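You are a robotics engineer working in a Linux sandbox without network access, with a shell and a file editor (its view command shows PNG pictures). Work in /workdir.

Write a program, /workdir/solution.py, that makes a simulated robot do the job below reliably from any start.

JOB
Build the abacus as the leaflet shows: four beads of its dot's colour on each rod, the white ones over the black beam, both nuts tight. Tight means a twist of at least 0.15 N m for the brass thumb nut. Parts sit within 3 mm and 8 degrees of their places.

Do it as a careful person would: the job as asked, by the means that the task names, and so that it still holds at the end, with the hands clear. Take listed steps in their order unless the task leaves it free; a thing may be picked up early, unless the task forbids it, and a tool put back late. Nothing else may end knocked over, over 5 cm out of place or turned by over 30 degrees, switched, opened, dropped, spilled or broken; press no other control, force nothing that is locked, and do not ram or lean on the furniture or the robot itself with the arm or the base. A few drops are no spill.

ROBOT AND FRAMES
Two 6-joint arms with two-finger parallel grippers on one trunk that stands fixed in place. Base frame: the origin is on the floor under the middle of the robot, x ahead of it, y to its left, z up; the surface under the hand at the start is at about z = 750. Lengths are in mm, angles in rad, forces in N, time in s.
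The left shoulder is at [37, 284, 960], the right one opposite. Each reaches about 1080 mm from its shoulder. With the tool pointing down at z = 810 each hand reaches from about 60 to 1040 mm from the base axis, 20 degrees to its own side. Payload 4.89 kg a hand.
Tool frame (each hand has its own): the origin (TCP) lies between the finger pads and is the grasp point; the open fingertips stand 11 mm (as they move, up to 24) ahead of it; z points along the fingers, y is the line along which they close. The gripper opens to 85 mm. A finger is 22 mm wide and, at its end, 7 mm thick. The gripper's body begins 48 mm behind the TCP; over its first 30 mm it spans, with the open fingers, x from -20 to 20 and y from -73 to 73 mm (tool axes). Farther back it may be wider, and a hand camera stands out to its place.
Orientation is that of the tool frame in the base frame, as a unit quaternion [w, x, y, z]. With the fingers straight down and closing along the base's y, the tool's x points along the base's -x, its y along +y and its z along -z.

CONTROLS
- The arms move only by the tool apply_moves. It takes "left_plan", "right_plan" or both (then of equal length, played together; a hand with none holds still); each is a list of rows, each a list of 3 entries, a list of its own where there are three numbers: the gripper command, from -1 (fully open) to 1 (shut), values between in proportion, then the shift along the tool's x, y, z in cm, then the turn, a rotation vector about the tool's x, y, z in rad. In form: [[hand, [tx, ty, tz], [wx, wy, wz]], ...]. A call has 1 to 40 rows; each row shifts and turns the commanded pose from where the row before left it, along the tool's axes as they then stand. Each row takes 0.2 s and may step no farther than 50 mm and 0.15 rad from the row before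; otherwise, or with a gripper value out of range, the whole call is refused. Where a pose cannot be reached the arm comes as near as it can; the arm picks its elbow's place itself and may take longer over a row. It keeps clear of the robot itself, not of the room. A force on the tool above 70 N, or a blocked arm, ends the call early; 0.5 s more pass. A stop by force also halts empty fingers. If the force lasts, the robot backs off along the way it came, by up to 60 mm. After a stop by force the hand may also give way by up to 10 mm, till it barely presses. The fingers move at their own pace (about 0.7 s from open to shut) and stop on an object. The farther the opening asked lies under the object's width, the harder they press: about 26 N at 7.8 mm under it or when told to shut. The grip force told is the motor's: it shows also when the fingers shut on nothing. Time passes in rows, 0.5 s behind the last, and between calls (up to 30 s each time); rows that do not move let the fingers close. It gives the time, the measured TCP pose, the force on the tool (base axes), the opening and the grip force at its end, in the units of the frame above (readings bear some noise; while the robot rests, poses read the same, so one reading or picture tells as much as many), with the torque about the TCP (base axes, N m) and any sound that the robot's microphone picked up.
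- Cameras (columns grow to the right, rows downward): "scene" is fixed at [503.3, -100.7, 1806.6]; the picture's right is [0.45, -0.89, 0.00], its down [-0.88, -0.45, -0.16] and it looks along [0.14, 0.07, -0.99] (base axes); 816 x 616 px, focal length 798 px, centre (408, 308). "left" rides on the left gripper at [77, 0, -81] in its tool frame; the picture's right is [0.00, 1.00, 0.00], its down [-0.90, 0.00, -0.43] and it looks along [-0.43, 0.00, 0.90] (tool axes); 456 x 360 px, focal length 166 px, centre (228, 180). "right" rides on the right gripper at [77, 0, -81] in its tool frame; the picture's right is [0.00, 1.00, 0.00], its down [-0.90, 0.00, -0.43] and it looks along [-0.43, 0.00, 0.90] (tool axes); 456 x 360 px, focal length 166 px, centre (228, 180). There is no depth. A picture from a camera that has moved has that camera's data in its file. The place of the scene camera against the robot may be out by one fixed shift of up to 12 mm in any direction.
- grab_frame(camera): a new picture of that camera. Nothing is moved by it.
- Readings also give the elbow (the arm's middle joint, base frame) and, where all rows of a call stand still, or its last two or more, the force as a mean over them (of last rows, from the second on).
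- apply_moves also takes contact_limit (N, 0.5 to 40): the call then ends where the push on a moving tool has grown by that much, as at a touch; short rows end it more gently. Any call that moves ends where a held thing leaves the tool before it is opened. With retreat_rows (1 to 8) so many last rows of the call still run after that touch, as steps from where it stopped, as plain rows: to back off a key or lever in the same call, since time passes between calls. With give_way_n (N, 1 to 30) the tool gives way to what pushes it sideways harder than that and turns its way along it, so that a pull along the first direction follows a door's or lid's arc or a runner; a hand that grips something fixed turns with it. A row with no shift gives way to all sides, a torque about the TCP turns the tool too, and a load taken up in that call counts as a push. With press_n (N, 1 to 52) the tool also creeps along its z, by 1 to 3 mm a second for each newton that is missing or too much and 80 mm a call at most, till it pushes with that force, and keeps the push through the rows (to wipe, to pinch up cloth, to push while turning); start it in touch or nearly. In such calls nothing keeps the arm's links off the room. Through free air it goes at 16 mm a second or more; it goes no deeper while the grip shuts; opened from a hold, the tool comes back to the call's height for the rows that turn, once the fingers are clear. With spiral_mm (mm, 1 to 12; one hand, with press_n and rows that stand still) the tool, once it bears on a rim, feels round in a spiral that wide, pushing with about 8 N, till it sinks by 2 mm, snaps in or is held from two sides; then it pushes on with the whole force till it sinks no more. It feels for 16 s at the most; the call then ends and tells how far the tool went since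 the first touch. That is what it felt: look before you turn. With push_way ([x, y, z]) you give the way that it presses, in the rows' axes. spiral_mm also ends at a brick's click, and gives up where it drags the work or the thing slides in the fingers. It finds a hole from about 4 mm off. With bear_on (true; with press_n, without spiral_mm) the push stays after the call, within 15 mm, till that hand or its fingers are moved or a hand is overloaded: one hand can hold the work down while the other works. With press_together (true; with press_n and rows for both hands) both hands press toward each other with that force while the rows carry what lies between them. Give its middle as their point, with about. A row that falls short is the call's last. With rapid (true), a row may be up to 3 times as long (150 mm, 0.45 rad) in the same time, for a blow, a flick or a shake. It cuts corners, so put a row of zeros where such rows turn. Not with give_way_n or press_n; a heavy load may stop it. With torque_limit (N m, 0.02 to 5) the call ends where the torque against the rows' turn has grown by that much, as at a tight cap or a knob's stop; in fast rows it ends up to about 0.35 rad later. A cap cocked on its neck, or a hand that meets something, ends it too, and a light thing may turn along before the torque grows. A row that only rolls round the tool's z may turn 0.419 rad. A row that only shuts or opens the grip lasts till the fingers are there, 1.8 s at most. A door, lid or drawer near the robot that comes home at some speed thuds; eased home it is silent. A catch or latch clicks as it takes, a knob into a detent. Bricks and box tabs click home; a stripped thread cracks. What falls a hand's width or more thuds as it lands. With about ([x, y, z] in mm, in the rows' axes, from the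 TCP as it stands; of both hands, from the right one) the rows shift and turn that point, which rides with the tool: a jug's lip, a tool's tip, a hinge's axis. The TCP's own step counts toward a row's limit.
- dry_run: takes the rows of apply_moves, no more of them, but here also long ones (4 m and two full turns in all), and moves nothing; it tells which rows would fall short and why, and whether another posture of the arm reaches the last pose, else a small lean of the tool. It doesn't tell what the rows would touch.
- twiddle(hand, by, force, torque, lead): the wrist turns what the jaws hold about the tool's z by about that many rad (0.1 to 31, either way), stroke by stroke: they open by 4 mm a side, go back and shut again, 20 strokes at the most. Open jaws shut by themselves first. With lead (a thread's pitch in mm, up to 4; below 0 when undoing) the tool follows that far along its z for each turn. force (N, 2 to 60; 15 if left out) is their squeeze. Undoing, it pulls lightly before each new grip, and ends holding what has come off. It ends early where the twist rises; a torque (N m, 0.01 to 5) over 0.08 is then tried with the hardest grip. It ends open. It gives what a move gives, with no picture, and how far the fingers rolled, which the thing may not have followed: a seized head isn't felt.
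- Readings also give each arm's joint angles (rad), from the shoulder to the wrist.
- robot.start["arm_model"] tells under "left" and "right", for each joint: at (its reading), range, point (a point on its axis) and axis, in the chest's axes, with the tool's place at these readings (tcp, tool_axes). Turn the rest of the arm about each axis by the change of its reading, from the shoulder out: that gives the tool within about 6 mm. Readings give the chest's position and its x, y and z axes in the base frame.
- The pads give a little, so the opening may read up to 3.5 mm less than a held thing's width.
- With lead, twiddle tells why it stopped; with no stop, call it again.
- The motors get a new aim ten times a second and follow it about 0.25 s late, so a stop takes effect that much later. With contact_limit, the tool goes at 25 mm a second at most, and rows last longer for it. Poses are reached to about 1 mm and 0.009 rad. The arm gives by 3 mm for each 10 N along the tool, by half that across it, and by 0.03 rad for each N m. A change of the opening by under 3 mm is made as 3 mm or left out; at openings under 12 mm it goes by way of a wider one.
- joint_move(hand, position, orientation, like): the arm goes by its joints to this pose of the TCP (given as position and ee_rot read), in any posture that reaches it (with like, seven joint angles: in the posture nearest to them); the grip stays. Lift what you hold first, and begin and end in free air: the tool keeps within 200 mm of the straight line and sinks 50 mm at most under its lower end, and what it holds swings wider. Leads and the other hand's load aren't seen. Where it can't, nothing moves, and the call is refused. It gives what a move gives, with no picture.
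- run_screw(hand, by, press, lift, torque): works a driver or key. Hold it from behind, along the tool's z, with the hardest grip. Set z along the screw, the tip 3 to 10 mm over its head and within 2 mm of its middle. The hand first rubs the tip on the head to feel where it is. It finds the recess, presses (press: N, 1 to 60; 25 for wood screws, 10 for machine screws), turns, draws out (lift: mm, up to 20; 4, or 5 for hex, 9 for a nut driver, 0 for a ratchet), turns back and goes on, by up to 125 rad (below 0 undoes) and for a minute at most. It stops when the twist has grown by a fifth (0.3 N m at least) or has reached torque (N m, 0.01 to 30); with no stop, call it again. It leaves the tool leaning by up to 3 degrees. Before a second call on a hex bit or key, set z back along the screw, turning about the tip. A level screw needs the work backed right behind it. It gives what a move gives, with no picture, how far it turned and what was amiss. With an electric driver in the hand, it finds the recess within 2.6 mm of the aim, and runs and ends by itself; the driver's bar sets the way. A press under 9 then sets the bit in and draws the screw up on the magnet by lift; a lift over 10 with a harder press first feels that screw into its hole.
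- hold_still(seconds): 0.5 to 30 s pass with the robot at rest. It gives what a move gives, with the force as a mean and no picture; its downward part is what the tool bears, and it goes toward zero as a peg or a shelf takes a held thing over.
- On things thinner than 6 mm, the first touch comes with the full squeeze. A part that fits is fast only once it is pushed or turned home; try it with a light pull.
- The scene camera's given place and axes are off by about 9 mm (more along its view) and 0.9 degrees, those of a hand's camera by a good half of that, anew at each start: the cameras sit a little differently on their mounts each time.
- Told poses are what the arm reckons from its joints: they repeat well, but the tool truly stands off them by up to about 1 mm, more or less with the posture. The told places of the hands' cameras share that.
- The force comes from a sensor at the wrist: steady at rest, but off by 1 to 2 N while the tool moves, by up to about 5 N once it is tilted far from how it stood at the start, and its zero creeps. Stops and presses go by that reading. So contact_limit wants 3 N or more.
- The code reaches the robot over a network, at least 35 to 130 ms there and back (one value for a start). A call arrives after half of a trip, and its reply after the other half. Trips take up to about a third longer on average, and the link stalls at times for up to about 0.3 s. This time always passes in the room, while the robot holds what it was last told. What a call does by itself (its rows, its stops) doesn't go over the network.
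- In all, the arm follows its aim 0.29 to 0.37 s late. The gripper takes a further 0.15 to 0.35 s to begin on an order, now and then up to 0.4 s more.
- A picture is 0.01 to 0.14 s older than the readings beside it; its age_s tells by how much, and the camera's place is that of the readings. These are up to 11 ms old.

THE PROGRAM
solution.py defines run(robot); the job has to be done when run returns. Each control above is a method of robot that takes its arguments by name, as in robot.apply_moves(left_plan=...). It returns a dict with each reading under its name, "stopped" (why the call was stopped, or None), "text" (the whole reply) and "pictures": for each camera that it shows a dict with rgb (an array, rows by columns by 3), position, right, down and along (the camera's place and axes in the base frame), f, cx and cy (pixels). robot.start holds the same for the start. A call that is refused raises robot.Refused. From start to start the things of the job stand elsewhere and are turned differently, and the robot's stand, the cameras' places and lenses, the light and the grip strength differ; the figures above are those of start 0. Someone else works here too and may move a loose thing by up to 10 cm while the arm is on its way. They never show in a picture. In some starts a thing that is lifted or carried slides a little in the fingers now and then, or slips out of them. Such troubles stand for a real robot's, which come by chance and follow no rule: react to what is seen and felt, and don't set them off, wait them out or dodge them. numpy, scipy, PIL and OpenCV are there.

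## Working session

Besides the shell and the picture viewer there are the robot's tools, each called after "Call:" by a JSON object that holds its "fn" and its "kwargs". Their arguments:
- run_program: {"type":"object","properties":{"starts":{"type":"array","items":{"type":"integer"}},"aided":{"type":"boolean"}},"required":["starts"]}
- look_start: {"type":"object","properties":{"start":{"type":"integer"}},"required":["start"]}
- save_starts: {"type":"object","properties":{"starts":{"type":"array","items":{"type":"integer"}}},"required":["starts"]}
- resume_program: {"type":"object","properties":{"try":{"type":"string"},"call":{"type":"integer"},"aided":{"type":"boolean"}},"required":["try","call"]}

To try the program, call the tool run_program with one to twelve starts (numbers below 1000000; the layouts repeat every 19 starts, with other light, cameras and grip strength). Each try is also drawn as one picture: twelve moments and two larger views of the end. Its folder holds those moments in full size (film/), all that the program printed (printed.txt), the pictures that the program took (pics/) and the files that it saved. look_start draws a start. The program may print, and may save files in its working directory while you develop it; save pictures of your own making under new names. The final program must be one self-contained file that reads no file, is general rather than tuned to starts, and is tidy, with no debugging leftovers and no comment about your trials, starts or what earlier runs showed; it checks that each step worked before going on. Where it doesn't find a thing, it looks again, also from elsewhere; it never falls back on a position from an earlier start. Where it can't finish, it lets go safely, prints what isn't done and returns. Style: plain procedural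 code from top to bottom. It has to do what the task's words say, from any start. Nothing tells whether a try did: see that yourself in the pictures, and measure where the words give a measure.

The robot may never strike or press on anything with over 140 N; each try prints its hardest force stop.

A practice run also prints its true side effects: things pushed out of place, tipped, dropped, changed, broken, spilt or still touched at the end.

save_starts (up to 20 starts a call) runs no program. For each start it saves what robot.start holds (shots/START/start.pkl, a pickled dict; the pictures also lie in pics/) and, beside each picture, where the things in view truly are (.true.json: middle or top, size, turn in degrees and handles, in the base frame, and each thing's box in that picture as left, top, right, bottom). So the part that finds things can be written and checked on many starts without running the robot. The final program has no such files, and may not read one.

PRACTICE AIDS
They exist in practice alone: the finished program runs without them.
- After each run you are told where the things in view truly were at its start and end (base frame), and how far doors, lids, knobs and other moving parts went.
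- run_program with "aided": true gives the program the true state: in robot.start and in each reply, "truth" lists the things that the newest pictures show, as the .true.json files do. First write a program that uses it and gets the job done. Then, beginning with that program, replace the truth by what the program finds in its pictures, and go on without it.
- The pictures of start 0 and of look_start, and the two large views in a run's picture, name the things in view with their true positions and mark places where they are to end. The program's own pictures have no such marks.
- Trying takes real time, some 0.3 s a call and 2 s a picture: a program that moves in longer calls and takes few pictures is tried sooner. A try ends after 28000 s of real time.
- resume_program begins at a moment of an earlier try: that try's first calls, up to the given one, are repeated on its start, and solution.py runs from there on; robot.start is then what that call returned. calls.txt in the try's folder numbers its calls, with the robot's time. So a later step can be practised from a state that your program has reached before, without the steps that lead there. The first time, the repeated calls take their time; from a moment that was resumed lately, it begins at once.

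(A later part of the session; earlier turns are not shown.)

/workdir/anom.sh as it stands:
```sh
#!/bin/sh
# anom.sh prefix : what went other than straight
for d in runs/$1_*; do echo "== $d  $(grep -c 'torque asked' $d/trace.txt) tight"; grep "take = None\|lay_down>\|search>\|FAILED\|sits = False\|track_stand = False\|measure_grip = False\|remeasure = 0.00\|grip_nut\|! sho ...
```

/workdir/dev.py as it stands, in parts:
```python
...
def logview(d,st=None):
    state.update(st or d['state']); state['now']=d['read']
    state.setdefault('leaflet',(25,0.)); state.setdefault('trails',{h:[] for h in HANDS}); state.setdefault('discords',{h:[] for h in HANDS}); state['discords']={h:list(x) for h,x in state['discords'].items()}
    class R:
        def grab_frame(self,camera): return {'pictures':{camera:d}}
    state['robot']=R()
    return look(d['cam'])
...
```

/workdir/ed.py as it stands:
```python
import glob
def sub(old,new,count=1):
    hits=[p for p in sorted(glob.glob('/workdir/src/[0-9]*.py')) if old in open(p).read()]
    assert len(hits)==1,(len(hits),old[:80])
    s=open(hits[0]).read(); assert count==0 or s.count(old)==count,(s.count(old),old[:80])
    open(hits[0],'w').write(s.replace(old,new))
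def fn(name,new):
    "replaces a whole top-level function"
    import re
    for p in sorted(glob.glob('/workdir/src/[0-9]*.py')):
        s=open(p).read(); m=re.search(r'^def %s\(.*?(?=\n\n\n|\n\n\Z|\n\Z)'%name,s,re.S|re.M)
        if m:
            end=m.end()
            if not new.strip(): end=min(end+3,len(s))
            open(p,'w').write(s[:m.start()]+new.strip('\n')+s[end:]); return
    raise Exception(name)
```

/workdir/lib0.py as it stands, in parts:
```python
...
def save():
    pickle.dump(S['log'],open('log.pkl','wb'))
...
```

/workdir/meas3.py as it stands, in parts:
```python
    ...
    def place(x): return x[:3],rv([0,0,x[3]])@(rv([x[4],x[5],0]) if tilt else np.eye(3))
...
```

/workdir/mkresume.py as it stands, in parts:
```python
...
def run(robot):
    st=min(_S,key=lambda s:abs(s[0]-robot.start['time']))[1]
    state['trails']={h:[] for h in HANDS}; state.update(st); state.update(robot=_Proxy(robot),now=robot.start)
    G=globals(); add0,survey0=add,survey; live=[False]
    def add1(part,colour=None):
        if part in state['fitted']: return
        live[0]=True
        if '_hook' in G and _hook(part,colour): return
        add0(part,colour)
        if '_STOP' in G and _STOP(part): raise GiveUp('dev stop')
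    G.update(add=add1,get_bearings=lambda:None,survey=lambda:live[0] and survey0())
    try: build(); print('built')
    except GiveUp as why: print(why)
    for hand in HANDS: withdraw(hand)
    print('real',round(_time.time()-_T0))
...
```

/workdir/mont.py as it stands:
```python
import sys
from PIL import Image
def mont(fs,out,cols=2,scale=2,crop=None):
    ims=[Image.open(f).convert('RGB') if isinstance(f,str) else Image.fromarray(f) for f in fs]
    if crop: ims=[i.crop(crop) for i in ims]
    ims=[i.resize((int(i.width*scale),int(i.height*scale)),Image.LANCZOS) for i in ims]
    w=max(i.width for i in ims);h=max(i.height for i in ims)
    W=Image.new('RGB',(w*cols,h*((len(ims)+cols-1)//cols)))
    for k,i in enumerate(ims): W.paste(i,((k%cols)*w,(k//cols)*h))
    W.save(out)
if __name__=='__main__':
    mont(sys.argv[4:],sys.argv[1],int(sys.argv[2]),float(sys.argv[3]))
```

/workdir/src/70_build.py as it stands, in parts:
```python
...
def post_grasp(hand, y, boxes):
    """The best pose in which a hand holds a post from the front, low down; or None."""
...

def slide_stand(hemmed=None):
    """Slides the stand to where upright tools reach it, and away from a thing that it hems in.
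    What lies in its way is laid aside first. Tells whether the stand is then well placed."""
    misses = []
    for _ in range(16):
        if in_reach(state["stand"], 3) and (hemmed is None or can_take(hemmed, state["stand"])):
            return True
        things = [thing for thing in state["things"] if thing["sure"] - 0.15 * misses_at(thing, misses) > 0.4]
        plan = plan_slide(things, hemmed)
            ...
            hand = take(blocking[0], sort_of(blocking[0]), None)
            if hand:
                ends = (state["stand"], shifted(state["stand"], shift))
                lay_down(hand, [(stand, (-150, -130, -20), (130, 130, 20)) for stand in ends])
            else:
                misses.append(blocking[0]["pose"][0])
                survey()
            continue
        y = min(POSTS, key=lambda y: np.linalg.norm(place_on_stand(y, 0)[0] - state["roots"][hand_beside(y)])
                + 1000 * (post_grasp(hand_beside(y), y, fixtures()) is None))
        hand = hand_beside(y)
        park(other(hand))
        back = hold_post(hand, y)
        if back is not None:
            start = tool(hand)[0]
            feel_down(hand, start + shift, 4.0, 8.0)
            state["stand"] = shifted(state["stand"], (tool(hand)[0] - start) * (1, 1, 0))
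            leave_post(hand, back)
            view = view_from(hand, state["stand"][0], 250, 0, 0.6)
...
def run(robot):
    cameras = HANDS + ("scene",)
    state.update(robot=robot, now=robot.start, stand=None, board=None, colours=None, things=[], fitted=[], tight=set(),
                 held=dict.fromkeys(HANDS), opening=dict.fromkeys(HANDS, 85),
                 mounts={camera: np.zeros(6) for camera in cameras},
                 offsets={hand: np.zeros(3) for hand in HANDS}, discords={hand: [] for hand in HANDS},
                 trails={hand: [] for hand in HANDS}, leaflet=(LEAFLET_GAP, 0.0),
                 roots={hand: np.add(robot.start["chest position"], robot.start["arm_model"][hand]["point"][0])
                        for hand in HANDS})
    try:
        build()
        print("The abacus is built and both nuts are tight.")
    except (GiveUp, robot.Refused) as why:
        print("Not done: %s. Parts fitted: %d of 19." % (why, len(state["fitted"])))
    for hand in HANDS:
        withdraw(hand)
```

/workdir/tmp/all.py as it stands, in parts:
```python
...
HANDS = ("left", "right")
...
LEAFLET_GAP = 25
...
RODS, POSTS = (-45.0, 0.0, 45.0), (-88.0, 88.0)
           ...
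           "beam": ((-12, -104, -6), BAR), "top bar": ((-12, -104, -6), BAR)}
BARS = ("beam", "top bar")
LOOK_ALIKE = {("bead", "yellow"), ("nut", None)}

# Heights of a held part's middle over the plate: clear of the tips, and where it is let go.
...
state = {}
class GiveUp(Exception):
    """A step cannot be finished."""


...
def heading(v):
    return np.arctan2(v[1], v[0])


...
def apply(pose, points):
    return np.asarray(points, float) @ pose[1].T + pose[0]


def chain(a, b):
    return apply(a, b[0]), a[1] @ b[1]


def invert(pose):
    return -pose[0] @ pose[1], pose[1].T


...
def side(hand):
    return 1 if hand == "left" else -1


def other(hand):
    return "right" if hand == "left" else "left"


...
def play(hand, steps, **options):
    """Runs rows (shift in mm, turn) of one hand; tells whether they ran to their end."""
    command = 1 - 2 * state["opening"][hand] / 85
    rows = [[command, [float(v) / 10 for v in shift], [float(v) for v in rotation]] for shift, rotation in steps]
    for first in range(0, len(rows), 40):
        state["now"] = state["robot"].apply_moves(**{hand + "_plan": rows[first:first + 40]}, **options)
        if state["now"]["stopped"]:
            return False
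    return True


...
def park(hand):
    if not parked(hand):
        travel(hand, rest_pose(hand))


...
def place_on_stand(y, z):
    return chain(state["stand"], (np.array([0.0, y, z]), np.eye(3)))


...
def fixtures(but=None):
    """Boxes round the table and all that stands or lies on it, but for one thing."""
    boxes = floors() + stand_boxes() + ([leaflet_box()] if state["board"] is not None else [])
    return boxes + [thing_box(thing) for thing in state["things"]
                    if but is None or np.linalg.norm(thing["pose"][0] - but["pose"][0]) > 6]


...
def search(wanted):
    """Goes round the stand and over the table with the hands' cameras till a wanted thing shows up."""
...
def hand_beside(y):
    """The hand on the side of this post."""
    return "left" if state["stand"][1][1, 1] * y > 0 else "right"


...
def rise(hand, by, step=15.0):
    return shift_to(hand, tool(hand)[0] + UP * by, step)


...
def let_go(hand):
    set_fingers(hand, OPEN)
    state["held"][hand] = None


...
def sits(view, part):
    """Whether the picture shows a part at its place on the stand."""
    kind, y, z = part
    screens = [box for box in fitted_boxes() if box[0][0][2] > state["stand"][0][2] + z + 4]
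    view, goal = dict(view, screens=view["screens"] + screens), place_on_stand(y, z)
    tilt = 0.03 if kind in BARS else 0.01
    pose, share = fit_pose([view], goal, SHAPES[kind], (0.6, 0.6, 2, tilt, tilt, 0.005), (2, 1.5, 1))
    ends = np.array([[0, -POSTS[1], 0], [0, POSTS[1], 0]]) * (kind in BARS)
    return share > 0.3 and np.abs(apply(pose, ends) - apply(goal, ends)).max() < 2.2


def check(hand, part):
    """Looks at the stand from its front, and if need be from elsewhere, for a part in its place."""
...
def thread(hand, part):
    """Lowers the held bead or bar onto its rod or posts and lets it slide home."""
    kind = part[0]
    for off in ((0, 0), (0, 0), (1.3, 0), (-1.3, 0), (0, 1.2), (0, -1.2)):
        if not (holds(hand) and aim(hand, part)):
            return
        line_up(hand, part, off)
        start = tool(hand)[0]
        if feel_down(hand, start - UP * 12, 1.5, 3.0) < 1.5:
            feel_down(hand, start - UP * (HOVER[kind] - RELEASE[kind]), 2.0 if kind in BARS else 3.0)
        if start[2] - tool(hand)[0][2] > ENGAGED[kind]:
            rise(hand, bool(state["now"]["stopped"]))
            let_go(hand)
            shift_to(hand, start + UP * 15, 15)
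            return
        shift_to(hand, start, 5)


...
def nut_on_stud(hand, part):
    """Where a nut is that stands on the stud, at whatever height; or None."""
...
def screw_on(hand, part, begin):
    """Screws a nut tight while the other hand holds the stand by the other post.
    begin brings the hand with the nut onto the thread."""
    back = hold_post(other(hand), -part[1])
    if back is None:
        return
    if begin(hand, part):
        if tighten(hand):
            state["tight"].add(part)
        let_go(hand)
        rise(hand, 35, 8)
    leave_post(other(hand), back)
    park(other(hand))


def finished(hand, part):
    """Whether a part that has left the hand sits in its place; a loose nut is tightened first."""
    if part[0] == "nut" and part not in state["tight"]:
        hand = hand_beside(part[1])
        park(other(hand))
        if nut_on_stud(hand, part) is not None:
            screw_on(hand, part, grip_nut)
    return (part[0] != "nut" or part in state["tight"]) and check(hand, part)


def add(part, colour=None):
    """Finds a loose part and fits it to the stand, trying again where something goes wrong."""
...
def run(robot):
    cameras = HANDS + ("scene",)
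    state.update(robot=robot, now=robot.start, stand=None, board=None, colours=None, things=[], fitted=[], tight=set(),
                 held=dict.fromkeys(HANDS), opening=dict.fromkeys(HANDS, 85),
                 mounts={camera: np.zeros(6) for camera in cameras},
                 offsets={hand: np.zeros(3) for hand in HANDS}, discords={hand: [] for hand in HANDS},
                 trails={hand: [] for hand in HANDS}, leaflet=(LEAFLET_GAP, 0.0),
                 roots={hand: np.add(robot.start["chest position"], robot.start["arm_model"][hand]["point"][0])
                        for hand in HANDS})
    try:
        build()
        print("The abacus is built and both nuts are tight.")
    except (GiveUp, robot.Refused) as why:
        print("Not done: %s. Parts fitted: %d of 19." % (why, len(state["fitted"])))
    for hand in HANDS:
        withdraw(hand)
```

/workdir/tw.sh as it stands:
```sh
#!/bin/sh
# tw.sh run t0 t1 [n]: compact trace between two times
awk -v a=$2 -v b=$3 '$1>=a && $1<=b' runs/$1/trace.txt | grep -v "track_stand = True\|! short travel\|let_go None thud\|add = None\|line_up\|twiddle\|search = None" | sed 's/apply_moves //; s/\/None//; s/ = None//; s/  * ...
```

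Call:
{"fn": "resume_program", "kwargs": {"try": "020_start6", "call": 337}}

```text
start 6: the program ran to its end; ended at 969 s after 207 calls; force stops 0; side effects: none; picture: runs/021_start6/film.png
truly, at the start (base frame, mm): red abacus bead middle [700.0, 298.0, 767.0], turned -94.0 degrees; yellow abacus bead middle [878.0, 143.0, 767.0], turned 60.0 degrees; blue abacus bead middle [592.0, 271.0, 767.0], turned 117.0 degrees; red abacus bead middle [754.0, 133.0, 767.0], turned -139.0 degrees; yellow abacus bead middle [592.0, 183.0, 767.0], turned -62.0 degrees; blue abacus bead middle [701.0, -40.0, 767.0], turned -171.0 degrees; red abacus bead middle [739.0, 374.0, 758.0], turned -112.0 degrees; yellow abacus bead middle [760.0, 202.0, 767.0], turned -90.0 degrees; blue abacus bead middle [633.0, 115.0, 767.0], turned -116.0 degrees; red abacus bead middle [586.0, -76.0, 767.0], turned 102.0 degrees; yellow abacus bead middle [606.0, -127.0, 767.0], turned 60.0 degrees; blue abacus bead middle [587.0, 54.0, 767.0], turned -169.0 degrees; white abacus bead middle [719.0, 48.0, 767.0], turned -36.0 degrees; white abacus bead middle [829.0, 215.0, 767.0], turned 81.0 degrees; white abacus bead middle [903.0, 68.0, 767.0], turned 76.0 degrees; black abacus beam middle [770.0, -205.0, 772.0], turned 0.0 degrees
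truly, at the end (base frame, mm): red abacus bead middle [810.0, -3.0, 785.0], turned -150.0 degrees; yellow abacus bead middle [809.0, -47.0, 833.0], turned 171.0 degrees; blue abacus bead middle [809.0, -93.0, 833.0], turned -118.0 degrees; red abacus bead middle [810.0, -2.0, 801.0], turned 137.0 degrees; yellow abacus bead middle [809.0, -47.0, 817.0], turned -81.0 degrees; blue abacus bead middle [810.0, -93.0, 817.0], turned 147.0 degrees; red abacus bead middle [809.0, -2.0, 817.0], turned -68.0 degrees; yellow abacus bead middle [810.0, -48.0, 785.0], turned -70.0 degrees; blue abacus bead middle [809.0, -92.0, 785.0], turned -102.0 degrees; red abacus bead middle [809.0, -2.0, 833.0], turned 164.0 degrees; yellow abacus bead middle [809.0, -47.0, 801.0], turned 89.0 degrees; blue abacus bead middle [810.0, -92.0, 801.0], turned 149.0 degrees; white abacus bead middle [809.0, -47.0, 877.0], turned -28.0 degrees; white abacus bead middle [810.0, -3.0, 877.0], turned 59.0 degrees; white abacus bead middle [809.0, -93.0, 877.0], turned -79.0 degrees; black abacus beam middle [809.0, -48.0, 863.0], turned 90.0 degrees
dev stop
real 1316
```

Call:
{"fn": "resume_program", "kwargs": {"try": "020_start11", "call": 608}}

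```text
start 11: the program ran to its end; ended at 1195 s after 52 calls; force stops 0; side effects: none; picture: runs/022_start11/film.png
truly, at the start (base frame, mm): red abacus bead middle [741.0, 479.0, 758.0], turned 58.0 degrees; yellow abacus bead middle [957.0, 163.0, 767.0], turned 7.0 degrees; blue abacus bead middle [672.0, 368.0, 767.0], turned 160.0 degrees; red abacus bead middle [778.0, 290.0, 767.0], turned 85.0 degrees; yellow abacus bead middle [689.0, 300.0, 767.0], turned -90.0 degrees; blue abacus bead middle [787.0, 166.0, 767.0], turned -50.0 degrees; red abacus bead middle [816.0, 463.0, 758.0], turned -50.0 degrees; yellow abacus bead middle [825.0, 291.0, 767.0], turned 155.0 degrees; blue abacus bead middle [665.0, 182.0, 767.0], turned -47.0 degrees; red abacus bead middle [687.0, 249.0, 767.0], turned 70.0 degrees; yellow abacus bead middle [653.0, 9.0, 767.0], turned -104.0 degrees; blue abacus bead middle [627.0, 269.0, 762.0], turned -150.0 degrees; white abacus bead middle [749.0, 245.0, 767.0], turned -90.0 degrees; white abacus bead middle [950.0, 225.0, 767.0], turned -71.0 degrees; white abacus bead middle [869.0, 245.0, 767.0], turned -90.0 degrees; black abacus beam middle [820.0, -105.0, 772.0], turned 0.0 degrees
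truly, at the end (base frame, mm): red abacus bead middle [760.0, 109.0, 817.0], turned 38.0 degrees; yellow abacus bead middle [763.0, 64.0, 833.0], turned 115.0 degrees; blue abacus bead middle [765.0, 19.0, 801.0], turned 47.0 degrees; red abacus bead middle [760.0, 109.0, 785.0], turned -10.0 degrees; yellow abacus bead middle [763.0, 63.0, 817.0], turned 153.0 degrees; blue abacus bead middle [765.0, 19.0, 785.0], turned -62.0 degrees; red abacus bead middle [761.0, 109.0, 833.0], turned -99.0 degrees; yellow abacus bead middle [763.0, 63.0, 801.0], turned -175.0 degrees; blue abacus bead middle [766.0, 19.0, 817.0], turned 75.0 degrees; red abacus bead middle [760.0, 109.0, 801.0], turned 38.0 degrees; yellow abacus bead middle [763.0, 63.0, 785.0], turned -107.0 degrees; blue abacus bead middle [765.0, 18.0, 833.0], turned 56.0 degrees; white abacus bead middle [763.0, 64.0, 877.0], turned -42.0 degrees; white abacus bead middle [765.0, 19.0, 877.0], turned -69.0 degrees; white abacus bead middle [760.0, 109.0, 877.0], turned -19.0 degrees; black abacus beam middle [762.0, 64.0, 863.0], turned -87.0 degrees
dev stop
real 1529
```

Call:
{"fn": "resume_program", "kwargs": {"try": "020_start3", "call": 483}}

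```text
start 3: the program ran to its end; ended at 887 s after 36 calls; force stops 0; side effects: none; picture: runs/023_start3/film.png
truly, at the start (base frame, mm): red abacus bead middle [673.0, 349.0, 758.0], turned -41.0 degrees; yellow abacus bead middle [770.0, 202.0, 767.0], turned -90.0 degrees; blue abacus bead middle [713.0, 296.0, 767.0], turned -139.0 degrees; red abacus bead middle [623.0, 140.0, 767.0], turned 22.0 degrees; yellow abacus bead middle [523.0, 216.0, 758.0], turned -158.0 degrees; blue abacus bead middle [677.0, 0.0, 767.0], turned 165.0 degrees; red abacus bead middle [591.0, 314.0, 762.0], turned -179.0 degrees; yellow abacus bead middle [627.0, 208.0, 767.0], turned 52.0 degrees; blue abacus bead middle [577.0, 169.0, 767.0], turned 106.0 degrees; red abacus bead middle [575.0, 57.0, 767.0], turned -78.0 degrees; yellow abacus bead middle [521.0, -48.0, 758.0], turned 45.0 degrees; blue abacus bead middle [523.0, 100.0, 760.0], turned 141.0 degrees; white abacus bead middle [630.0, 57.0, 767.0], turned 76.0 degrees; white abacus bead middle [771.0, 252.0, 767.0], turned 22.0 degrees; white abacus bead middle [862.0, 13.0, 767.0], turned 60.0 degrees; black abacus beam middle [720.0, -205.0, 772.0], turned 0.0 degrees
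truly, at the end (base frame, mm): red abacus bead middle [759.0, 27.0, 833.0], turned -13.0 degrees; yellow abacus bead middle [758.0, -19.0, 801.0], turned -135.0 degrees; blue abacus bead middle [760.0, -65.0, 801.0], turned 168.0 degrees; red abacus bead middle [758.0, 26.0, 801.0], turned -61.0 degrees; yellow abacus bead middle [759.0, -19.0, 833.0], turned -151.0 degrees; blue abacus bead middle [760.0, -64.0, 817.0], turned -148.0 degrees; red abacus bead middle [759.0, 27.0, 817.0], turned -148.0 degrees; yellow abacus bead middle [759.0, -19.0, 785.0], turned 58.0 degrees; blue abacus bead middle [759.0, -65.0, 785.0], turned 113.0 degrees; red abacus bead middle [759.0, 26.0, 785.0], turned -50.0 degrees; yellow abacus bead middle [758.0, -19.0, 817.0], turned 46.0 degrees; blue abacus bead middle [760.0, -64.0, 833.0], turned 100.0 degrees; white abacus bead middle [760.0, -64.0, 877.0], turned 21.0 degrees; white abacus bead middle [759.0, 27.0, 877.0], turned 67.0 degrees; white abacus bead middle [759.0, -19.0, 877.0], turned -166.0 degrees; black abacus beam middle [759.0, -19.0, 863.0], turned -90.0 degrees
dev stop
real 821
```

```bash
cd /workdir; for r in 021 022 023; do ./anom.sh $r 150; done | head -30; echo plate takes:; grep -h "take> " runs/020_*/trace.txt | grep -E " 78[0-9]\.?[0-9 ]*\]| 79[0-9]\.?[0-9 ]*\]" | sed 's/  */ /g' | cut -c1-90 | head; grep -c grip_nut runs/020_*/trace.txt | tr '\n' ' '; echo; grep -h "add> ('nut', -88" runs/019_start27/trace.txt runs/019_start35/trace.txt;  grep -h "add> ('bead', 45.0, 56" runs/019_start35/trace.txt
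```

```text
== runs/021_start6  0 tight
 595 c8 p3 take = None 
 621 c17 p6 take = None 
== runs/022_start11  0 tight
 1138 c21 p5 lay_down> left
== runs/023_start3  0 tight
plate takes:
 435 c270 p64 take> bead/yellow@[730.5 -58.7 787.4] t73 s0.64 ('bead', 'yellow') ('bead', 
 1083 c562 p135 take> beam/None@[ 834.6 -172.1 784.9] t30 s1.03 ('beam', None) ('beam', 0.
 564 c354 p78 take> bead/red@[730.2 40.9 785. ] t0 s0.96 ('bead', 'red') ('bead', 45.0, 56
 2422 c989 p275 take> nut/None@[ 778.7 -120.5 787. ] t0 s0.78 ('nut', None) ('nut', 88.0, 
 957 c520 p113 take> bead/white@[775.1 95.3 785. ] t0 s1.05 ('bead', 'white') ('bead', 45.
runs/020_start0/trace.txt:0 runs/020_start1/trace.txt:0 runs/020_start10/trace.txt:0 runs/020_start11/trace.txt:0 runs/020_start12/trace.txt:0 runs/020_start13/trace.txt:0 runs/020_start3/trace.txt:0 runs/020_start5/trace.txt:0 runs/020_start6/trace.txt:2 runs/020_start8/trace.txt:0 
   723 c438 p86  add> ('nut', -88.0, 146.0)
   733 c448 p91  add> ('nut', -88.0, 146.0)
   464 c296 p62  add> ('bead', 45.0, 56.0) red
```

```bash
cd /workdir; t=$(grep -m1 grip_nut runs/020_start6/trace.txt | awk '{print $1}'); ./tw.sh 020_start6 $((t-45)) $((t+260)) 30; ./tw.sh 020_start13 938 1145 30
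```

```text
 2458 c1009 p279 lay_down 
 2458 c1009 p279 take> nut@[709.9 -68.7 769.4] t0 s2.00 ('nut', None) ('nut', 88.0, 146.0)
 2464 c1012 p279 ! short follow left [1.23 2.2 -1.72] goal [745.27 -68.7 964.81] [0. 0. 0.] stretch 771 roll -0.46 [-0.4, 0.5, -0.
 2469 c1014 p280 remeasure = 0.76 nut@[710. -69.2 769. ] t0 s2.00 last 0.64
 2471 c1016 p281 remeasure = 0.70 nut@[710.4 -69.4 769.1] t0 s2.00 last 0.65
 2479 c1020 p281 take = left left [-0.34 0. 16.73] lean 0.2 roll 0.0 gap 24.4 R[0. -0. 0.]
 2479 c1021 p281 ! travel None thud [772.4, 46.2, 984.1] F [-0.3, 0.1, 0.0] gap 38.9 
 2484 c1022 p281 DROP nut None at [714.57 13.54 983.77] stand frame [-94.96 31.81 206.72] edge 131
 2484 c1022 p281 travel FAILED aim left [772.4 46.1 982.99] [809.84 68.54 958.77]
 2487 c1025 p282 sits = False sh 0.21 [-0.05 0.32 -0.27]
 2487 c1025 p282 sits = False sh 0.20 [-0.19 0.23 -1.59]
 2487 c1025 p282 sits = False sh 0.18 [-0.2 0.24 -2.18]
 2487 c1025 p282 sits = True sh 0.39 [0.09 -0.18 1.1 ]
 2487 c1025 p282 nut_on_stud = [809.42 68.02 928.99] 
 2487 c1025 p282 screw_on> left ('nut', 88.0, 146.0) 
 2487 c1025 p282 hold_post> right -88.00
 2502 c1032 p283 hold_post = [-22.5 -38.97 10. ] 
 2502 c1032 p283 grip_nut> left ('nut', 88.0, 146.0)
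 2502 c1034 p284 sits = False sh 0.24 [-0.04 0.28 -0.21]
 2502 c1034 p284 sits = False sh 0.24 [-0.2 0.19 -1.72]
 2502 c1034 p284 sits = True sh 0.34 [0.21 0.01 2.05]
 2502 c1034 p284 nut_on_stud = [809.18 67.84 926.96] 
 2512 c1039 p284 grip_nut = False 
 2518 c1042 p284 screw_on 
 2523 c1044 p285 survey nu0.70 re0.30 nu0.50 wh0.62 nu0.41
 2523 c1044 p285 take> nut@[694.8 19.7 769. ] t0 s0.70 ('nut', None) ('nut', 88.0, 146.0)
 2531 c1047 p286 remeasure = 0.76 nut@[695. 18.9 773.7] t94 s0.70 last 0.76
 2539 c1051 p288 remeasure = 0.68 nut@[694.9 18.2 771.1] t89 s0.70 last 0.69
 2543 c1053 p289 remeasure = 0.62 nut@[694.8 18.1 771. ] t89 s0.70 last 0.52
 2556 c1060 p289 take = left left [5.61 0. 18.38] lean -45.0 roll 0.0 gap 24.9 R[-9. -43. -14.]

 938 c516 p114 DROP beam None at [823.72 -166.01 982.23] stand frame [25.43 -94.65 204.94] edge 141
 938 c516 p114 travel FAILED aim right [788.5 -105.1 983.54] [764.63 -63.66 957.23]
 942 c519 p115 sits = False sh 0.27 [-0.14 -0.05 -1.05]
 944 c521 p116 sits = False sh 0.19 [-0.26 0.04 -0.6 ]
 947 c523 p117 sits = False sh 0.17 [-0.42 0.1 -0.82]
 951 c525 p118 survey be0.65 to1.04 nu1.12 nu1.08 re0.35 nu0.53 wh0.97 wh0.88 wh0.97 wh0.55 wh0.59
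 951 c525 p118 take> beam@[945.7 420.1 756.1] t3 s0.65 ('beam', None) ('beam', 0.0, 86.0)
 965 c528 p119 remeasure = 0.41 beam@[990.7 428.4 758.5] t17 s0.65 last 0.42
 972 c532 p121 remeasure = 0.39 beam@[990. 428.8 761.3] t32 s0.65 last 0.40
 972 c532 p121 take 
 978 c534 p122 survey to1.03 nu1.12 nu1.08 nu0.51 wh0.96 bl0.34 wh0.88 wh0.98 wh0.55
 978 c535 p123 survey to1.03 nu1.10 nu1.09 re0.34 nu0.52 wh0.96 bl0.34 wh0.88 wh0.98 wh0.51
 978 c536 p124 survey be0.66 to1.03 nu1.10 nu1.09 re0.34 nu0.50 wh0.96 bl0.33 wh0.88 wh0.97 wh0.52
 978 c536 p124 take> beam@[943.9 418.7 759.7] t29 s0.66 ('beam', None) ('beam', 0.0, 86.0)
 1008 c539 p125 remeasure = 0.44 beam@[989.7 428.8 761.3] t11 s0.66 last 0.43
 1017 c543 p127 remeasure = 0.36 beam@[990.4 429.4 760. ] t36 s0.66 last 0.40
 1017 c543 p127 take 
 1023 c545 p128 survey to1.04 nu1.11 nu1.09 re0.31 nu0.52 wh0.97 bl0.33 wh0.88 wh0.97 wh0.51
 1023 c546 p129 survey to1.04 nu1.12 nu1.09 nu0.51 wh0.95 bl0.33 wh0.88 wh0.97 wh0.53
 1023 c547 p129 ! short follow right [-0.44 -0.8 -4.2 ] goal [774.04 -69.6 987.84] [0. -30. 0.] stretch 618 roll 0.30 [-0.7, -0.9,
 1044 c549 p130 sits = False sh 0.26 [-0.05 0. -1.01]
 1046 c551 p131 sits = False sh 0.21 [-0.31 -0.04 -0.55]
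 1049 c553 p132 sits = False sh 0.16 [-0.38 0.13 -0.18]
 1049 c553 p132 search> 
 1063 c557 p133 ! short follow left [-1.66 -1.73 0.93] goal [755.56 4.93 922.87] [-20. -34.64 -30. ] stretch 570 roll 0.15 [-0.2, 
 1083 c562 p135 take> beam@[834.6 -172.1 784.9] t30 s1.03 ('beam', None) ('beam', 0.0, 86.0)
 1095 c565 p136 remeasure = 0.80 beam@[827.9 -175.3 783.7] t4 s1.03 last 0.80
 1095 c565 p136 take 
 1100 c567 p137 survey to1.04 nu1.11 nu1.09 re0.32 nu0.51 wh0.97 bl0.33 wh0.88 wh0.97
 1100 c568 p138 survey to1.04 nu1.10 nu1.09 re0.32 nu0.51 wh0.97 bl0.32 wh0.88 wh0.97 wh0.51
```

```bash
cd /workdir; python3 - <<'E'
import glob,re,collections,numpy as np
D=collections.defaultdict(list)
for f in sorted(glob.glob('runs/01[89]_*/trace.txt')+glob.glob('runs/02*/trace.txt')):
    kind=None
    for l in open(f):
        m=re.search(r"add> \('([a-z ]+)'.*\) *(\w*)",l)
        if m: kind=m[1]+(' '+m[2] if m[1]=='bead' else '')
        m=re.search(r'sits = (\w+) sh ([\d.]+) \[(.*)\]',l)
        if m:
            x=np.array(m[3].split(),float)
            D[kind,m[1]].append((float(m[2]),np.abs(x).max(),f[5:-10],l.split()[0]))
for k in sorted(D):
    v=sorted(D[k],reverse=k[1]=='False')
    if k[1]=='False': v=[x for x in v if x[1]<2.3]
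    print(k,len(v),'median %.2f'%np.median([x[0] for x in v]) if v else '',' '.join('%.2f'%x[0] for x in v[:7]),v[0][2:] if v else '')
E
```

```text
('bead blue', 'False') 35 median 0.14 0.25 0.24 0.23 0.22 0.22 0.21 0.21 ('020_start13', '463')
('bead blue', 'True') 136 median 0.68 0.44 0.44 0.47 0.51 0.52 0.53 0.53 ('018_start34', '135')
('bead red', 'False') 42 median 0.14 0.28 0.27 0.26 0.25 0.24 0.23 0.22 ('020_start6', '1169')
('bead red', 'True') 137 median 0.62 0.32 0.38 0.41 0.42 0.42 0.42 0.42 ('018_start34', '236')
('bead white', 'False') 26 median 0.11 0.23 0.17 0.16 0.15 0.15 0.15 0.15 ('020_start8', '941')
('bead white', 'True') 101 median 0.77 0.61 0.63 0.65 0.67 0.68 0.69 0.70 ('019_start49', '797')
('bead yellow', 'False') 40 median 0.15 0.23 0.21 0.21 0.21 0.21 0.20 0.20 ('019_start29', '384')
('bead yellow', 'True') 135 median 0.72 0.54 0.57 0.57 0.58 0.59 0.59 0.59 ('020_start11', '697')
('beam', 'False') 21 median 0.19 0.27 0.26 0.21 0.21 0.20 0.19 0.19 ('020_start13', '942')
('beam', 'True') 34 median 0.67 0.56 0.60 0.61 0.61 0.63 0.63 0.63 ('018_start34', '969')
('nut', 'False') 88 median 0.17 0.29 0.27 0.27 0.27 0.26 0.26 0.26 ('020_start0', '1218')
('nut', 'True') 67 median 0.73 0.34 0.39 0.45 0.53 0.57 0.58 0.58 ('020_start6', '2502')
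('top bar', 'False') 15 median 0.17 0.32 0.28 0.27 0.23 0.22 0.21 0.17 ('020_start0', '1138')
('top bar', 'True') 33 median 0.78 0.67 0.70 0.70 0.72 0.73 0.74 0.74 ('018_start25', '712')
```

```bash
cd /workdir; python3 - <<'E'
from ed import *
sub('''    """Whether the picture shows a part at its place on the stand."""''','''    """Whether the picture shows a part at its place on the stand; it must show clearly
    unless the hand has felt the part go on."""''')
sub('''    return share > 0.3 and np.abs(apply(pose, ends) - apply(goal, ends)).max() < 2.2''','''    least = 0.3 if part in state["felt"] else 0.42
    return share > least and np.abs(apply(pose, ends) - apply(goal, ends)).max() < 2.2''')
sub('''            rise(hand, bool(state["now"]["stopped"]))
            let_go(hand)
''','''            state["felt"].add(part)
            rise(hand, bool(state["now"]["stopped"]))
            let_go(hand)
''')
sub('''            state["tight"].add(part)''','''            state["felt"].add(part)''')
fn('finished','''
def finished(hand, part):
    """Whether a part that has left the hand sits in its place. A nut must also have been felt
    to come tight; one that stands loose on its stud is tightened first."""
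    if part[0] == "nut" and part not in state["felt"]:
        hand = hand_beside(part[1])
        park(other(hand))
        if nut_on_stud(hand, part) is not None:
            screw_on(hand, part, grip_nut)
    return (part[0] != "nut" or part in state["felt"]) and check(hand, part)
''')
sub('fitted=[], tight=set(),','fitted=[], felt=set(),')
E
sed -i "s/state.setdefault('leaflet',/state.setdefault('felt',set()); state.setdefault('leaflet',/" dev.py
sed -i "s/state\['trails'\]={h:\[\] for h in HANDS};/state['trails']={h:[] for h in HANDS}; state['felt']=set(); state['leaflet']=(25,0.);/" mkresume.py
cat > tmp/hook_nut.py <<'E'


_K=[0,0]; _tighten=tighten; _start_nut=start_nut
def tighten(hand):
    _K[0]+=1
    return _K[0]>1 and _tighten(hand)
def start_nut(hand,part):
    _K[1]+=1
    if _K[1]==2: raise GiveUp('dev: holding a nut and a post')
    return _start_nut(hand,part)
E
python3 mkresume.py 019_start35 448 tmp/hook_nut.py
```

```text
1882 solution.py
019_start35 448 733.0 add (('nut', -88.0, 146.0),)
```

Call:
{"fn": "resume_program", "kwargs": {"try": "019_start35", "call": 448}}

```text
start 35: the program ran to its end; ended at 1047 s after 91 calls; force stops 0; side effects: none; picture: runs/024_start35/film.png
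truly, at the start (base frame, mm): red abacus bead middle [536.0, 400.0, 758.0], turned -107.0 degrees; yellow abacus bead middle [792.0, 104.0, 767.0], turned 26.0 degrees; blue abacus bead middle [490.0, 300.0, 767.0], turned 152.0 degrees; red abacus bead middle [582.0, 116.0, 767.0], turned -6.0 degrees; yellow abacus bead middle [511.0, 242.0, 767.0], turned 24.0 degrees; blue abacus bead middle [605.0, 191.0, 767.0], turned -81.0 degrees; red abacus bead middle [679.0, 452.0, 758.0], turned -38.0 degrees; yellow abacus bead middle [676.0, 263.0, 767.0], turned -146.0 degrees; blue abacus bead middle [474.0, 186.0, 761.0], turned -55.0 degrees; red abacus bead middle [503.0, 129.0, 767.0], turned -134.0 degrees; yellow abacus bead middle [520.0, -53.0, 767.0], turned -112.0 degrees; blue abacus bead middle [604.0, -38.0, 767.0], turned -168.0 degrees; white abacus bead middle [627.0, 18.0, 767.0], turned 57.0 degrees; white abacus bead middle [725.0, 252.0, 767.0], turned 91.0 degrees; white abacus bead middle [769.0, 186.0, 767.0], turned 125.0 degrees; black abacus beam middle [670.0, -155.0, 772.0], turned 0.0 degrees
truly, at the end (base frame, mm): red abacus bead middle [711.0, 73.0, 817.0], turned -106.0 degrees; yellow abacus bead middle [710.0, 29.0, 833.0], turned 65.0 degrees; blue abacus bead middle [709.0, -17.0, 785.0], turned -174.0 degrees; red abacus bead middle [711.0, 73.0, 785.0], turned 34.0 degrees; yellow abacus bead middle [711.0, 28.0, 785.0], turned 7.0 degrees; blue abacus bead middle [710.0, -17.0, 817.0], turned -22.0 degrees; red abacus bead middle [712.0, 73.0, 833.0], turned -31.0 degrees; yellow abacus bead middle [711.0, 28.0, 801.0], turned -148.0 degrees; blue abacus bead middle [710.0, -17.0, 833.0], turned 67.0 degrees; red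 abacus bead middle [711.0, 73.0, 801.0], turned -95.0 degrees; yellow abacus bead middle [711.0, 28.0, 817.0], turned -74.0 degrees; blue abacus bead middle [709.0, -17.0, 801.0], turned -103.0 degrees; white abacus bead middle [710.0, -16.0, 877.0], turned 12.0 degrees; white abacus bead middle [710.0, 28.0, 877.0], turned 90.0 degrees; white abacus bead middle [711.0, 74.0, 877.0], turned 165.0 degrees; black abacus beam middle [710.0, 28.0, 863.0], turned 89.0 degrees
dev: holding a nut and a post
real 1599
```

```bash
cd /workdir; grep -v "track_stand\|! short\|remeasure\|line_up\|sits = False" runs/024_start35/trace.txt | sed 's/apply_moves //; s/  */ /g; s/\[ /[/g; s/ M \[.*\] gap/ gap/' | cut -c1-125 | tail -32; ls runs/024_start35/film | tail -1; python3 -c "
from PIL import Image; import glob
im=Image.open(sorted(glob.glob('runs/024_start35/film/*.png'))[-1]); print(im.size); im.thumbnail((900,700)); im.save('tmp/a.png')"
```

```text
 768 c20 p3 hold_post = [-22.5 38.97 10. ] 
 768 c20 p3 start_nut> right ('nut', -88.0, 146.0)
 769 c22 p4 measure_grip = True right [-0.13 -0.35 17.11] lean -1.1 roll -0.1 gap 25.0 sh 0.67
 772 c26 p4 ! feel_down stopped in row 8 (right hand): touch None [710.2, -59.8, 946.4] F [0.2, 0.4, 0.7] gap 25.0 
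 774 c27 p4 ! start_nut None None [710.1, -60.1, 946.1] F [-0.1, -2.4, 4.0] gap 25.0 
 778 c27 p4 start_nut = True 
 788 c32 p4 screw_on = None 
 792 c34 p5 sits = True sh 0.72 [0.34 -0.15 2.15]
 792 c34 p5 nut_on_stud = [709.06 -59.63 926.98] 
 792 c34 p5 screw_on> right ('nut', -88.0, 146.0) 
 792 c34 p5 hold_post> left 88.00
 804 c41 p6 hold_post = [-22.5 38.97 10. ] 
 804 c41 p6 grip_nut> right ('nut', -88.0, 146.0)
 805 c43 p7 sits = True sh 0.74 [0.04 -0.24 0.52]
 805 c43 p7 nut_on_stud = [709.54 -58.99 929.06] 
 813 c49 p7 ! grip_nut None None [709.8, -58.6, 946.2] F [2.0, 0.4, 3.8] gap 25.0 
 817 c49 p7 grip_nut = True 
 817 c50 p7 ! twiddle screw_on None None [709.5, -59.3, 944.9] F [0.4, 0.2, 0.0] gap 37.8 12.008
 867 c51 p7 ! twiddle screw_on None None [708.3, -59.6, 943.8] F [0.4, 0.3, 0.0] gap 37.8 12.008
 917 c52 p7 ! twiddle screw_on the twist at the wrist rose to the torque asked for None [708.7, -59.6, 942.6] F [0.4, 0.3, -0
 976 c57 p7 screw_on = None 
 979 c59 p8 sits = True sh 0.72 [0. -0.08 0.58]
 979 c59 p8 add = None real 1500
 979 c59 p8 add> ('nut', 88.0, 146.0) None
 979 c59 p8 take> nut/None@[615.3 -111.4 769. ] t0 s1.01 ('nut', None) ('nut', 88.0, 146.0)
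 1006 c73 p10 take = left left [0.08 0. 16.88] lean 0.1 roll 0.0 gap 25.0 R[0. 0. 30.]
 1012 c75 p11 measure_grip = True left [0.1 -0.01 16.89] lean 0.2 roll -0.0 gap 25.0 sh 0.77
 1012 c75 p11 screw_on> left ('nut', 88.0, 146.0) 
 1012 c75 p11 hold_post> right -88.00
 1026 c83 p12 hold_post = [-22.5 -38.97 10. ] 
 1026 c83 p12 lay_down> left
 1037 c87 p12 lay_down = None 
11_1047s.png
(640, 400)
```

View /workdir/tmp/a.png

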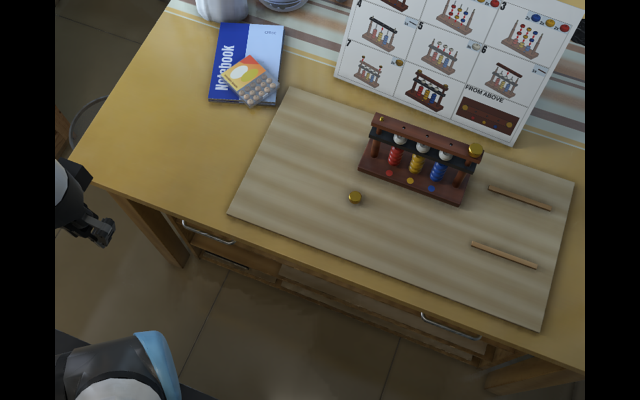

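```bash
cd /workdir; grep -l "crack" runs/0[12]*/trace.txt | head -3; python3 -c "
from PIL import Image
im=Image.open('runs/019_start49/film.png'); print(im.size); w,h=im.size; im.crop((0,int(h*0.55),w,h)).save('tmp/a.png')"; ./tw.sh 019_start49 560 680 400 | grep -i "slide\|hold_post\|feel" | cut -c1-110; grep track_stand runs/019_start49/trace.txt | awk '{print $1,$(NF-2)}' | awk '{k=sprintf("%.1f",$2*10/3)} k!=p{printf "%s:%s ",$1,$2} {p=k}' | cut -c1-400
```

```text
(1280, 1000)
 586 c342 p77 hold_post> left 88.00
 603 c351 p78 hold_post = [-22.5 38.97 10. ] 
 616 c356 p79 hold_post> left 88.00
 630 c363 p80 hold_post = [-22.5 38.97 10. ] 
 640 c368 p81 slide_stand = True 
55:-0.0009 69:0.0028 242:-0.0007 272:0.0027 315:-0.0014 329:0.0039 416:-0.0007 429:0.0015 496:-0.0001 545:0.0003 594:-0.0010 616:0.3314 640:0.4142 828:0.4377 841:0.4293 
```

View /workdir/tmp/a.png

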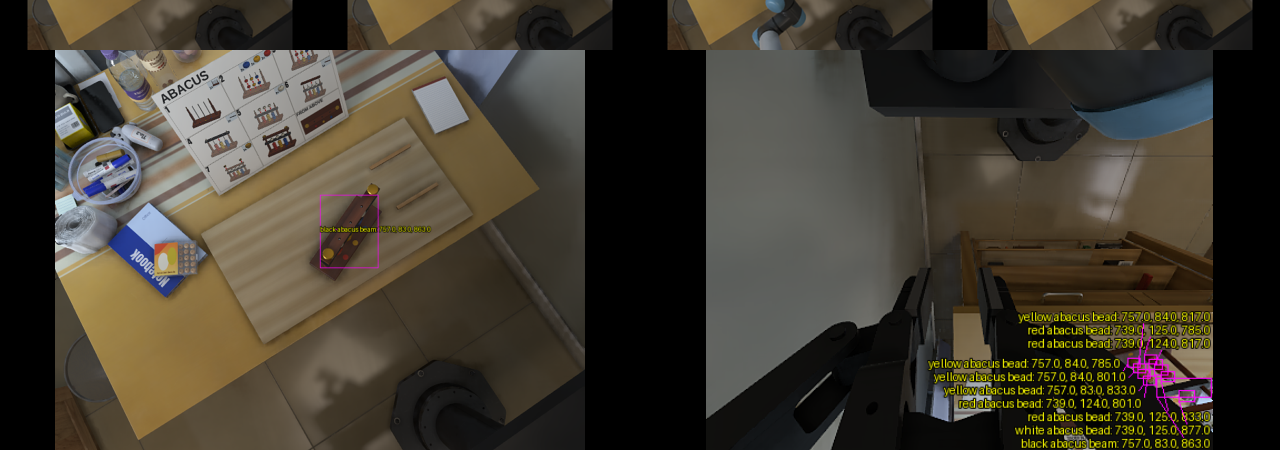

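```bash
cd /workdir; python3 - <<'E'
from ed import *
sub('''        y = min(POSTS, key=lambda y: np.linalg.norm(place_on_stand(y, 0)[0] - state["roots"][hand_beside(y)])
                + 1000 * (post_grasp(hand_beside(y), y, fixtures()) is None))
''','''        y = min(POSTS, key=pull_cost)
''')
sub('''def slide_stand(hemmed=None):''','''def pull_cost(y):
    """A pull on one post also turns the stand, so the nearer post is best unless the other lags behind."""
    hand, turned = hand_beside(y), heading(chain(invert(state["board"]), state["stand"])[1][:, 0])
    return (np.linalg.norm(place_on_stand(y, 0)[0] - state["roots"][hand]) + 600 * turned * side(hand)
            + 2000 * (post_grasp(hand, y, fixtures()) is None))


def slide_stand(hemmed=None):''')
sub('''BARS = ("beam", "top bar")
''','''BARS = ("beam", "top bar")
COUNTS = {"bead": 15, "beam": 1, "top bar": 1, "nut": 2}
''')
sub('''        print("Not done: %s. Parts fitted: %d of 19." % (why, len(state["fitted"])))
''','''        print("Not done: %s." % why)
        for kind, count in COUNTS.items():
            missing = count - sum(part[0] == kind for part in state["fitted"])
            if missing:
                print("Still to be fitted: %d x %s" % (missing, kind))
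''')
fn('run', open('/workdir/src/70_build.py').read().split('\n\n\n')[-1].replace('''    cameras = HANDS + ("scene",)
    state.update(robot=robot, now=robot.start, stand=None, board=None, colours=None, things=[], fitted=[], felt=set(),
                 held=dict.fromkeys(HANDS), opening=dict.fromkeys(HANDS, 85),
                 mounts={camera: np.zeros(6) for camera in cameras},
                 offsets={hand: np.zeros(3) for hand in HANDS}, discords={hand: [] for hand in HANDS},
                 trails={hand: [] for hand in HANDS}, leaflet=(LEAFLET_GAP, 0.0),
                 roots={hand: np.add(robot.start["chest position"], robot.start["arm_model"][hand]["point"][0])
                        for hand in HANDS})
''','''    start = robot.start
    state.update(
        robot=robot, now=start,
        # The room: poses of the stand and the board, the leaflet's gap and turn, the loose things.
        stand=None, board=None, leaflet=(LEAFLET_GAP, 0.0), things=[],
        # The job: the rods' colours, and the parts (kind, y, z on the stand) seen in place and felt to go on.
        colours=None, fitted=[], felt=set(),
        # The hands: what they hold, the opening asked, the way they came, and their shoulders.
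        held=dict.fromkeys(HANDS), opening=dict.fromkeys(HANDS, 85), trails={hand: [] for hand in HANDS},
        roots={hand: np.add(start["chest position"], start["arm_model"][hand]["point"][0]) for hand in HANDS},
        # Corrections of the cameras' seats and of the arms' readings.
        mounts={camera: np.zeros(6) for camera in HANDS + ("scene",)},
        offsets={hand: np.zeros(3) for hand in HANDS}, discords={hand: [] for hand in HANDS})
'''))
E
tail -42 src/70_build.py; awk 'length>120{print FILENAME":"FNR": "length}' src/*.py; ./build.sh devwrap.py; rm -rf src_v6; cp -r src src_v6; python3 -c "print([(n,n%19) for n in (57,58,60,61,62,63,66,68,70,72,74,75)])"
```

```text
    add(("top bar", 0.0, POST_TOP + BAR[2]))
    for y in POSTS:
        add(("nut", y, POST_TOP + 2 * BAR[2] + 10))


def withdraw(hand):
    """Sets down whatever the hand still has, and takes it clear."""
    try:
        if holds(hand):
            lay_down(hand)
    except GiveUp:
        feel_down(hand, np.append(tool(hand)[0][:2], TABLE_Z), 5.0)
    if gap(hand) < POST_OPEN:
        let_go(hand)
    park(hand)


def run(robot):
    start = robot.start
    state.update(
        robot=robot, now=start,
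        # The room: poses of the stand and the board, the leaflet's gap and turn, the loose things.
        stand=None, board=None, leaflet=(LEAFLET_GAP, 0.0), things=[],
        # The job: the rods' colours, and the parts (kind, y, z on the stand) seen in place and felt to go on.
        colours=None, fitted=[], felt=set(),
        # The hands: what they hold, the opening asked, the way they came, and their shoulders.
        held=dict.fromkeys(HANDS), opening=dict.fromkeys(HANDS, 85), trails={hand: [] for hand in HANDS},
        roots={hand: np.add(start["chest position"], start["arm_model"][hand]["point"][0]) for hand in HANDS},
        # Corrections of the cameras' seats and of the arms' readings.
        mounts={camera: np.zeros(6) for camera in HANDS + ("scene",)},
        offsets={hand: np.zeros(3) for hand in HANDS}, discords={hand: [] for hand in HANDS})
    try:
        build()
        print("The abacus is built and both nuts are tight.")
    except (GiveUp, robot.Refused) as why:
        print("Not done: %s." % why)
        for kind, count in COUNTS.items():
            missing = count - sum(part[0] == kind for part in state["fitted"])
            if missing:
                print("Still to be fitted: %d x %s" % (missing, kind))
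    for hand in HANDS:
        withdraw(hand)
1869 solution.py
[(57, 0), (58, 1), (60, 3), (61, 4), (62, 5), (63, 6), (66, 9), (68, 11), (70, 13), (72, 15), (74, 17), (75, 18)]
```

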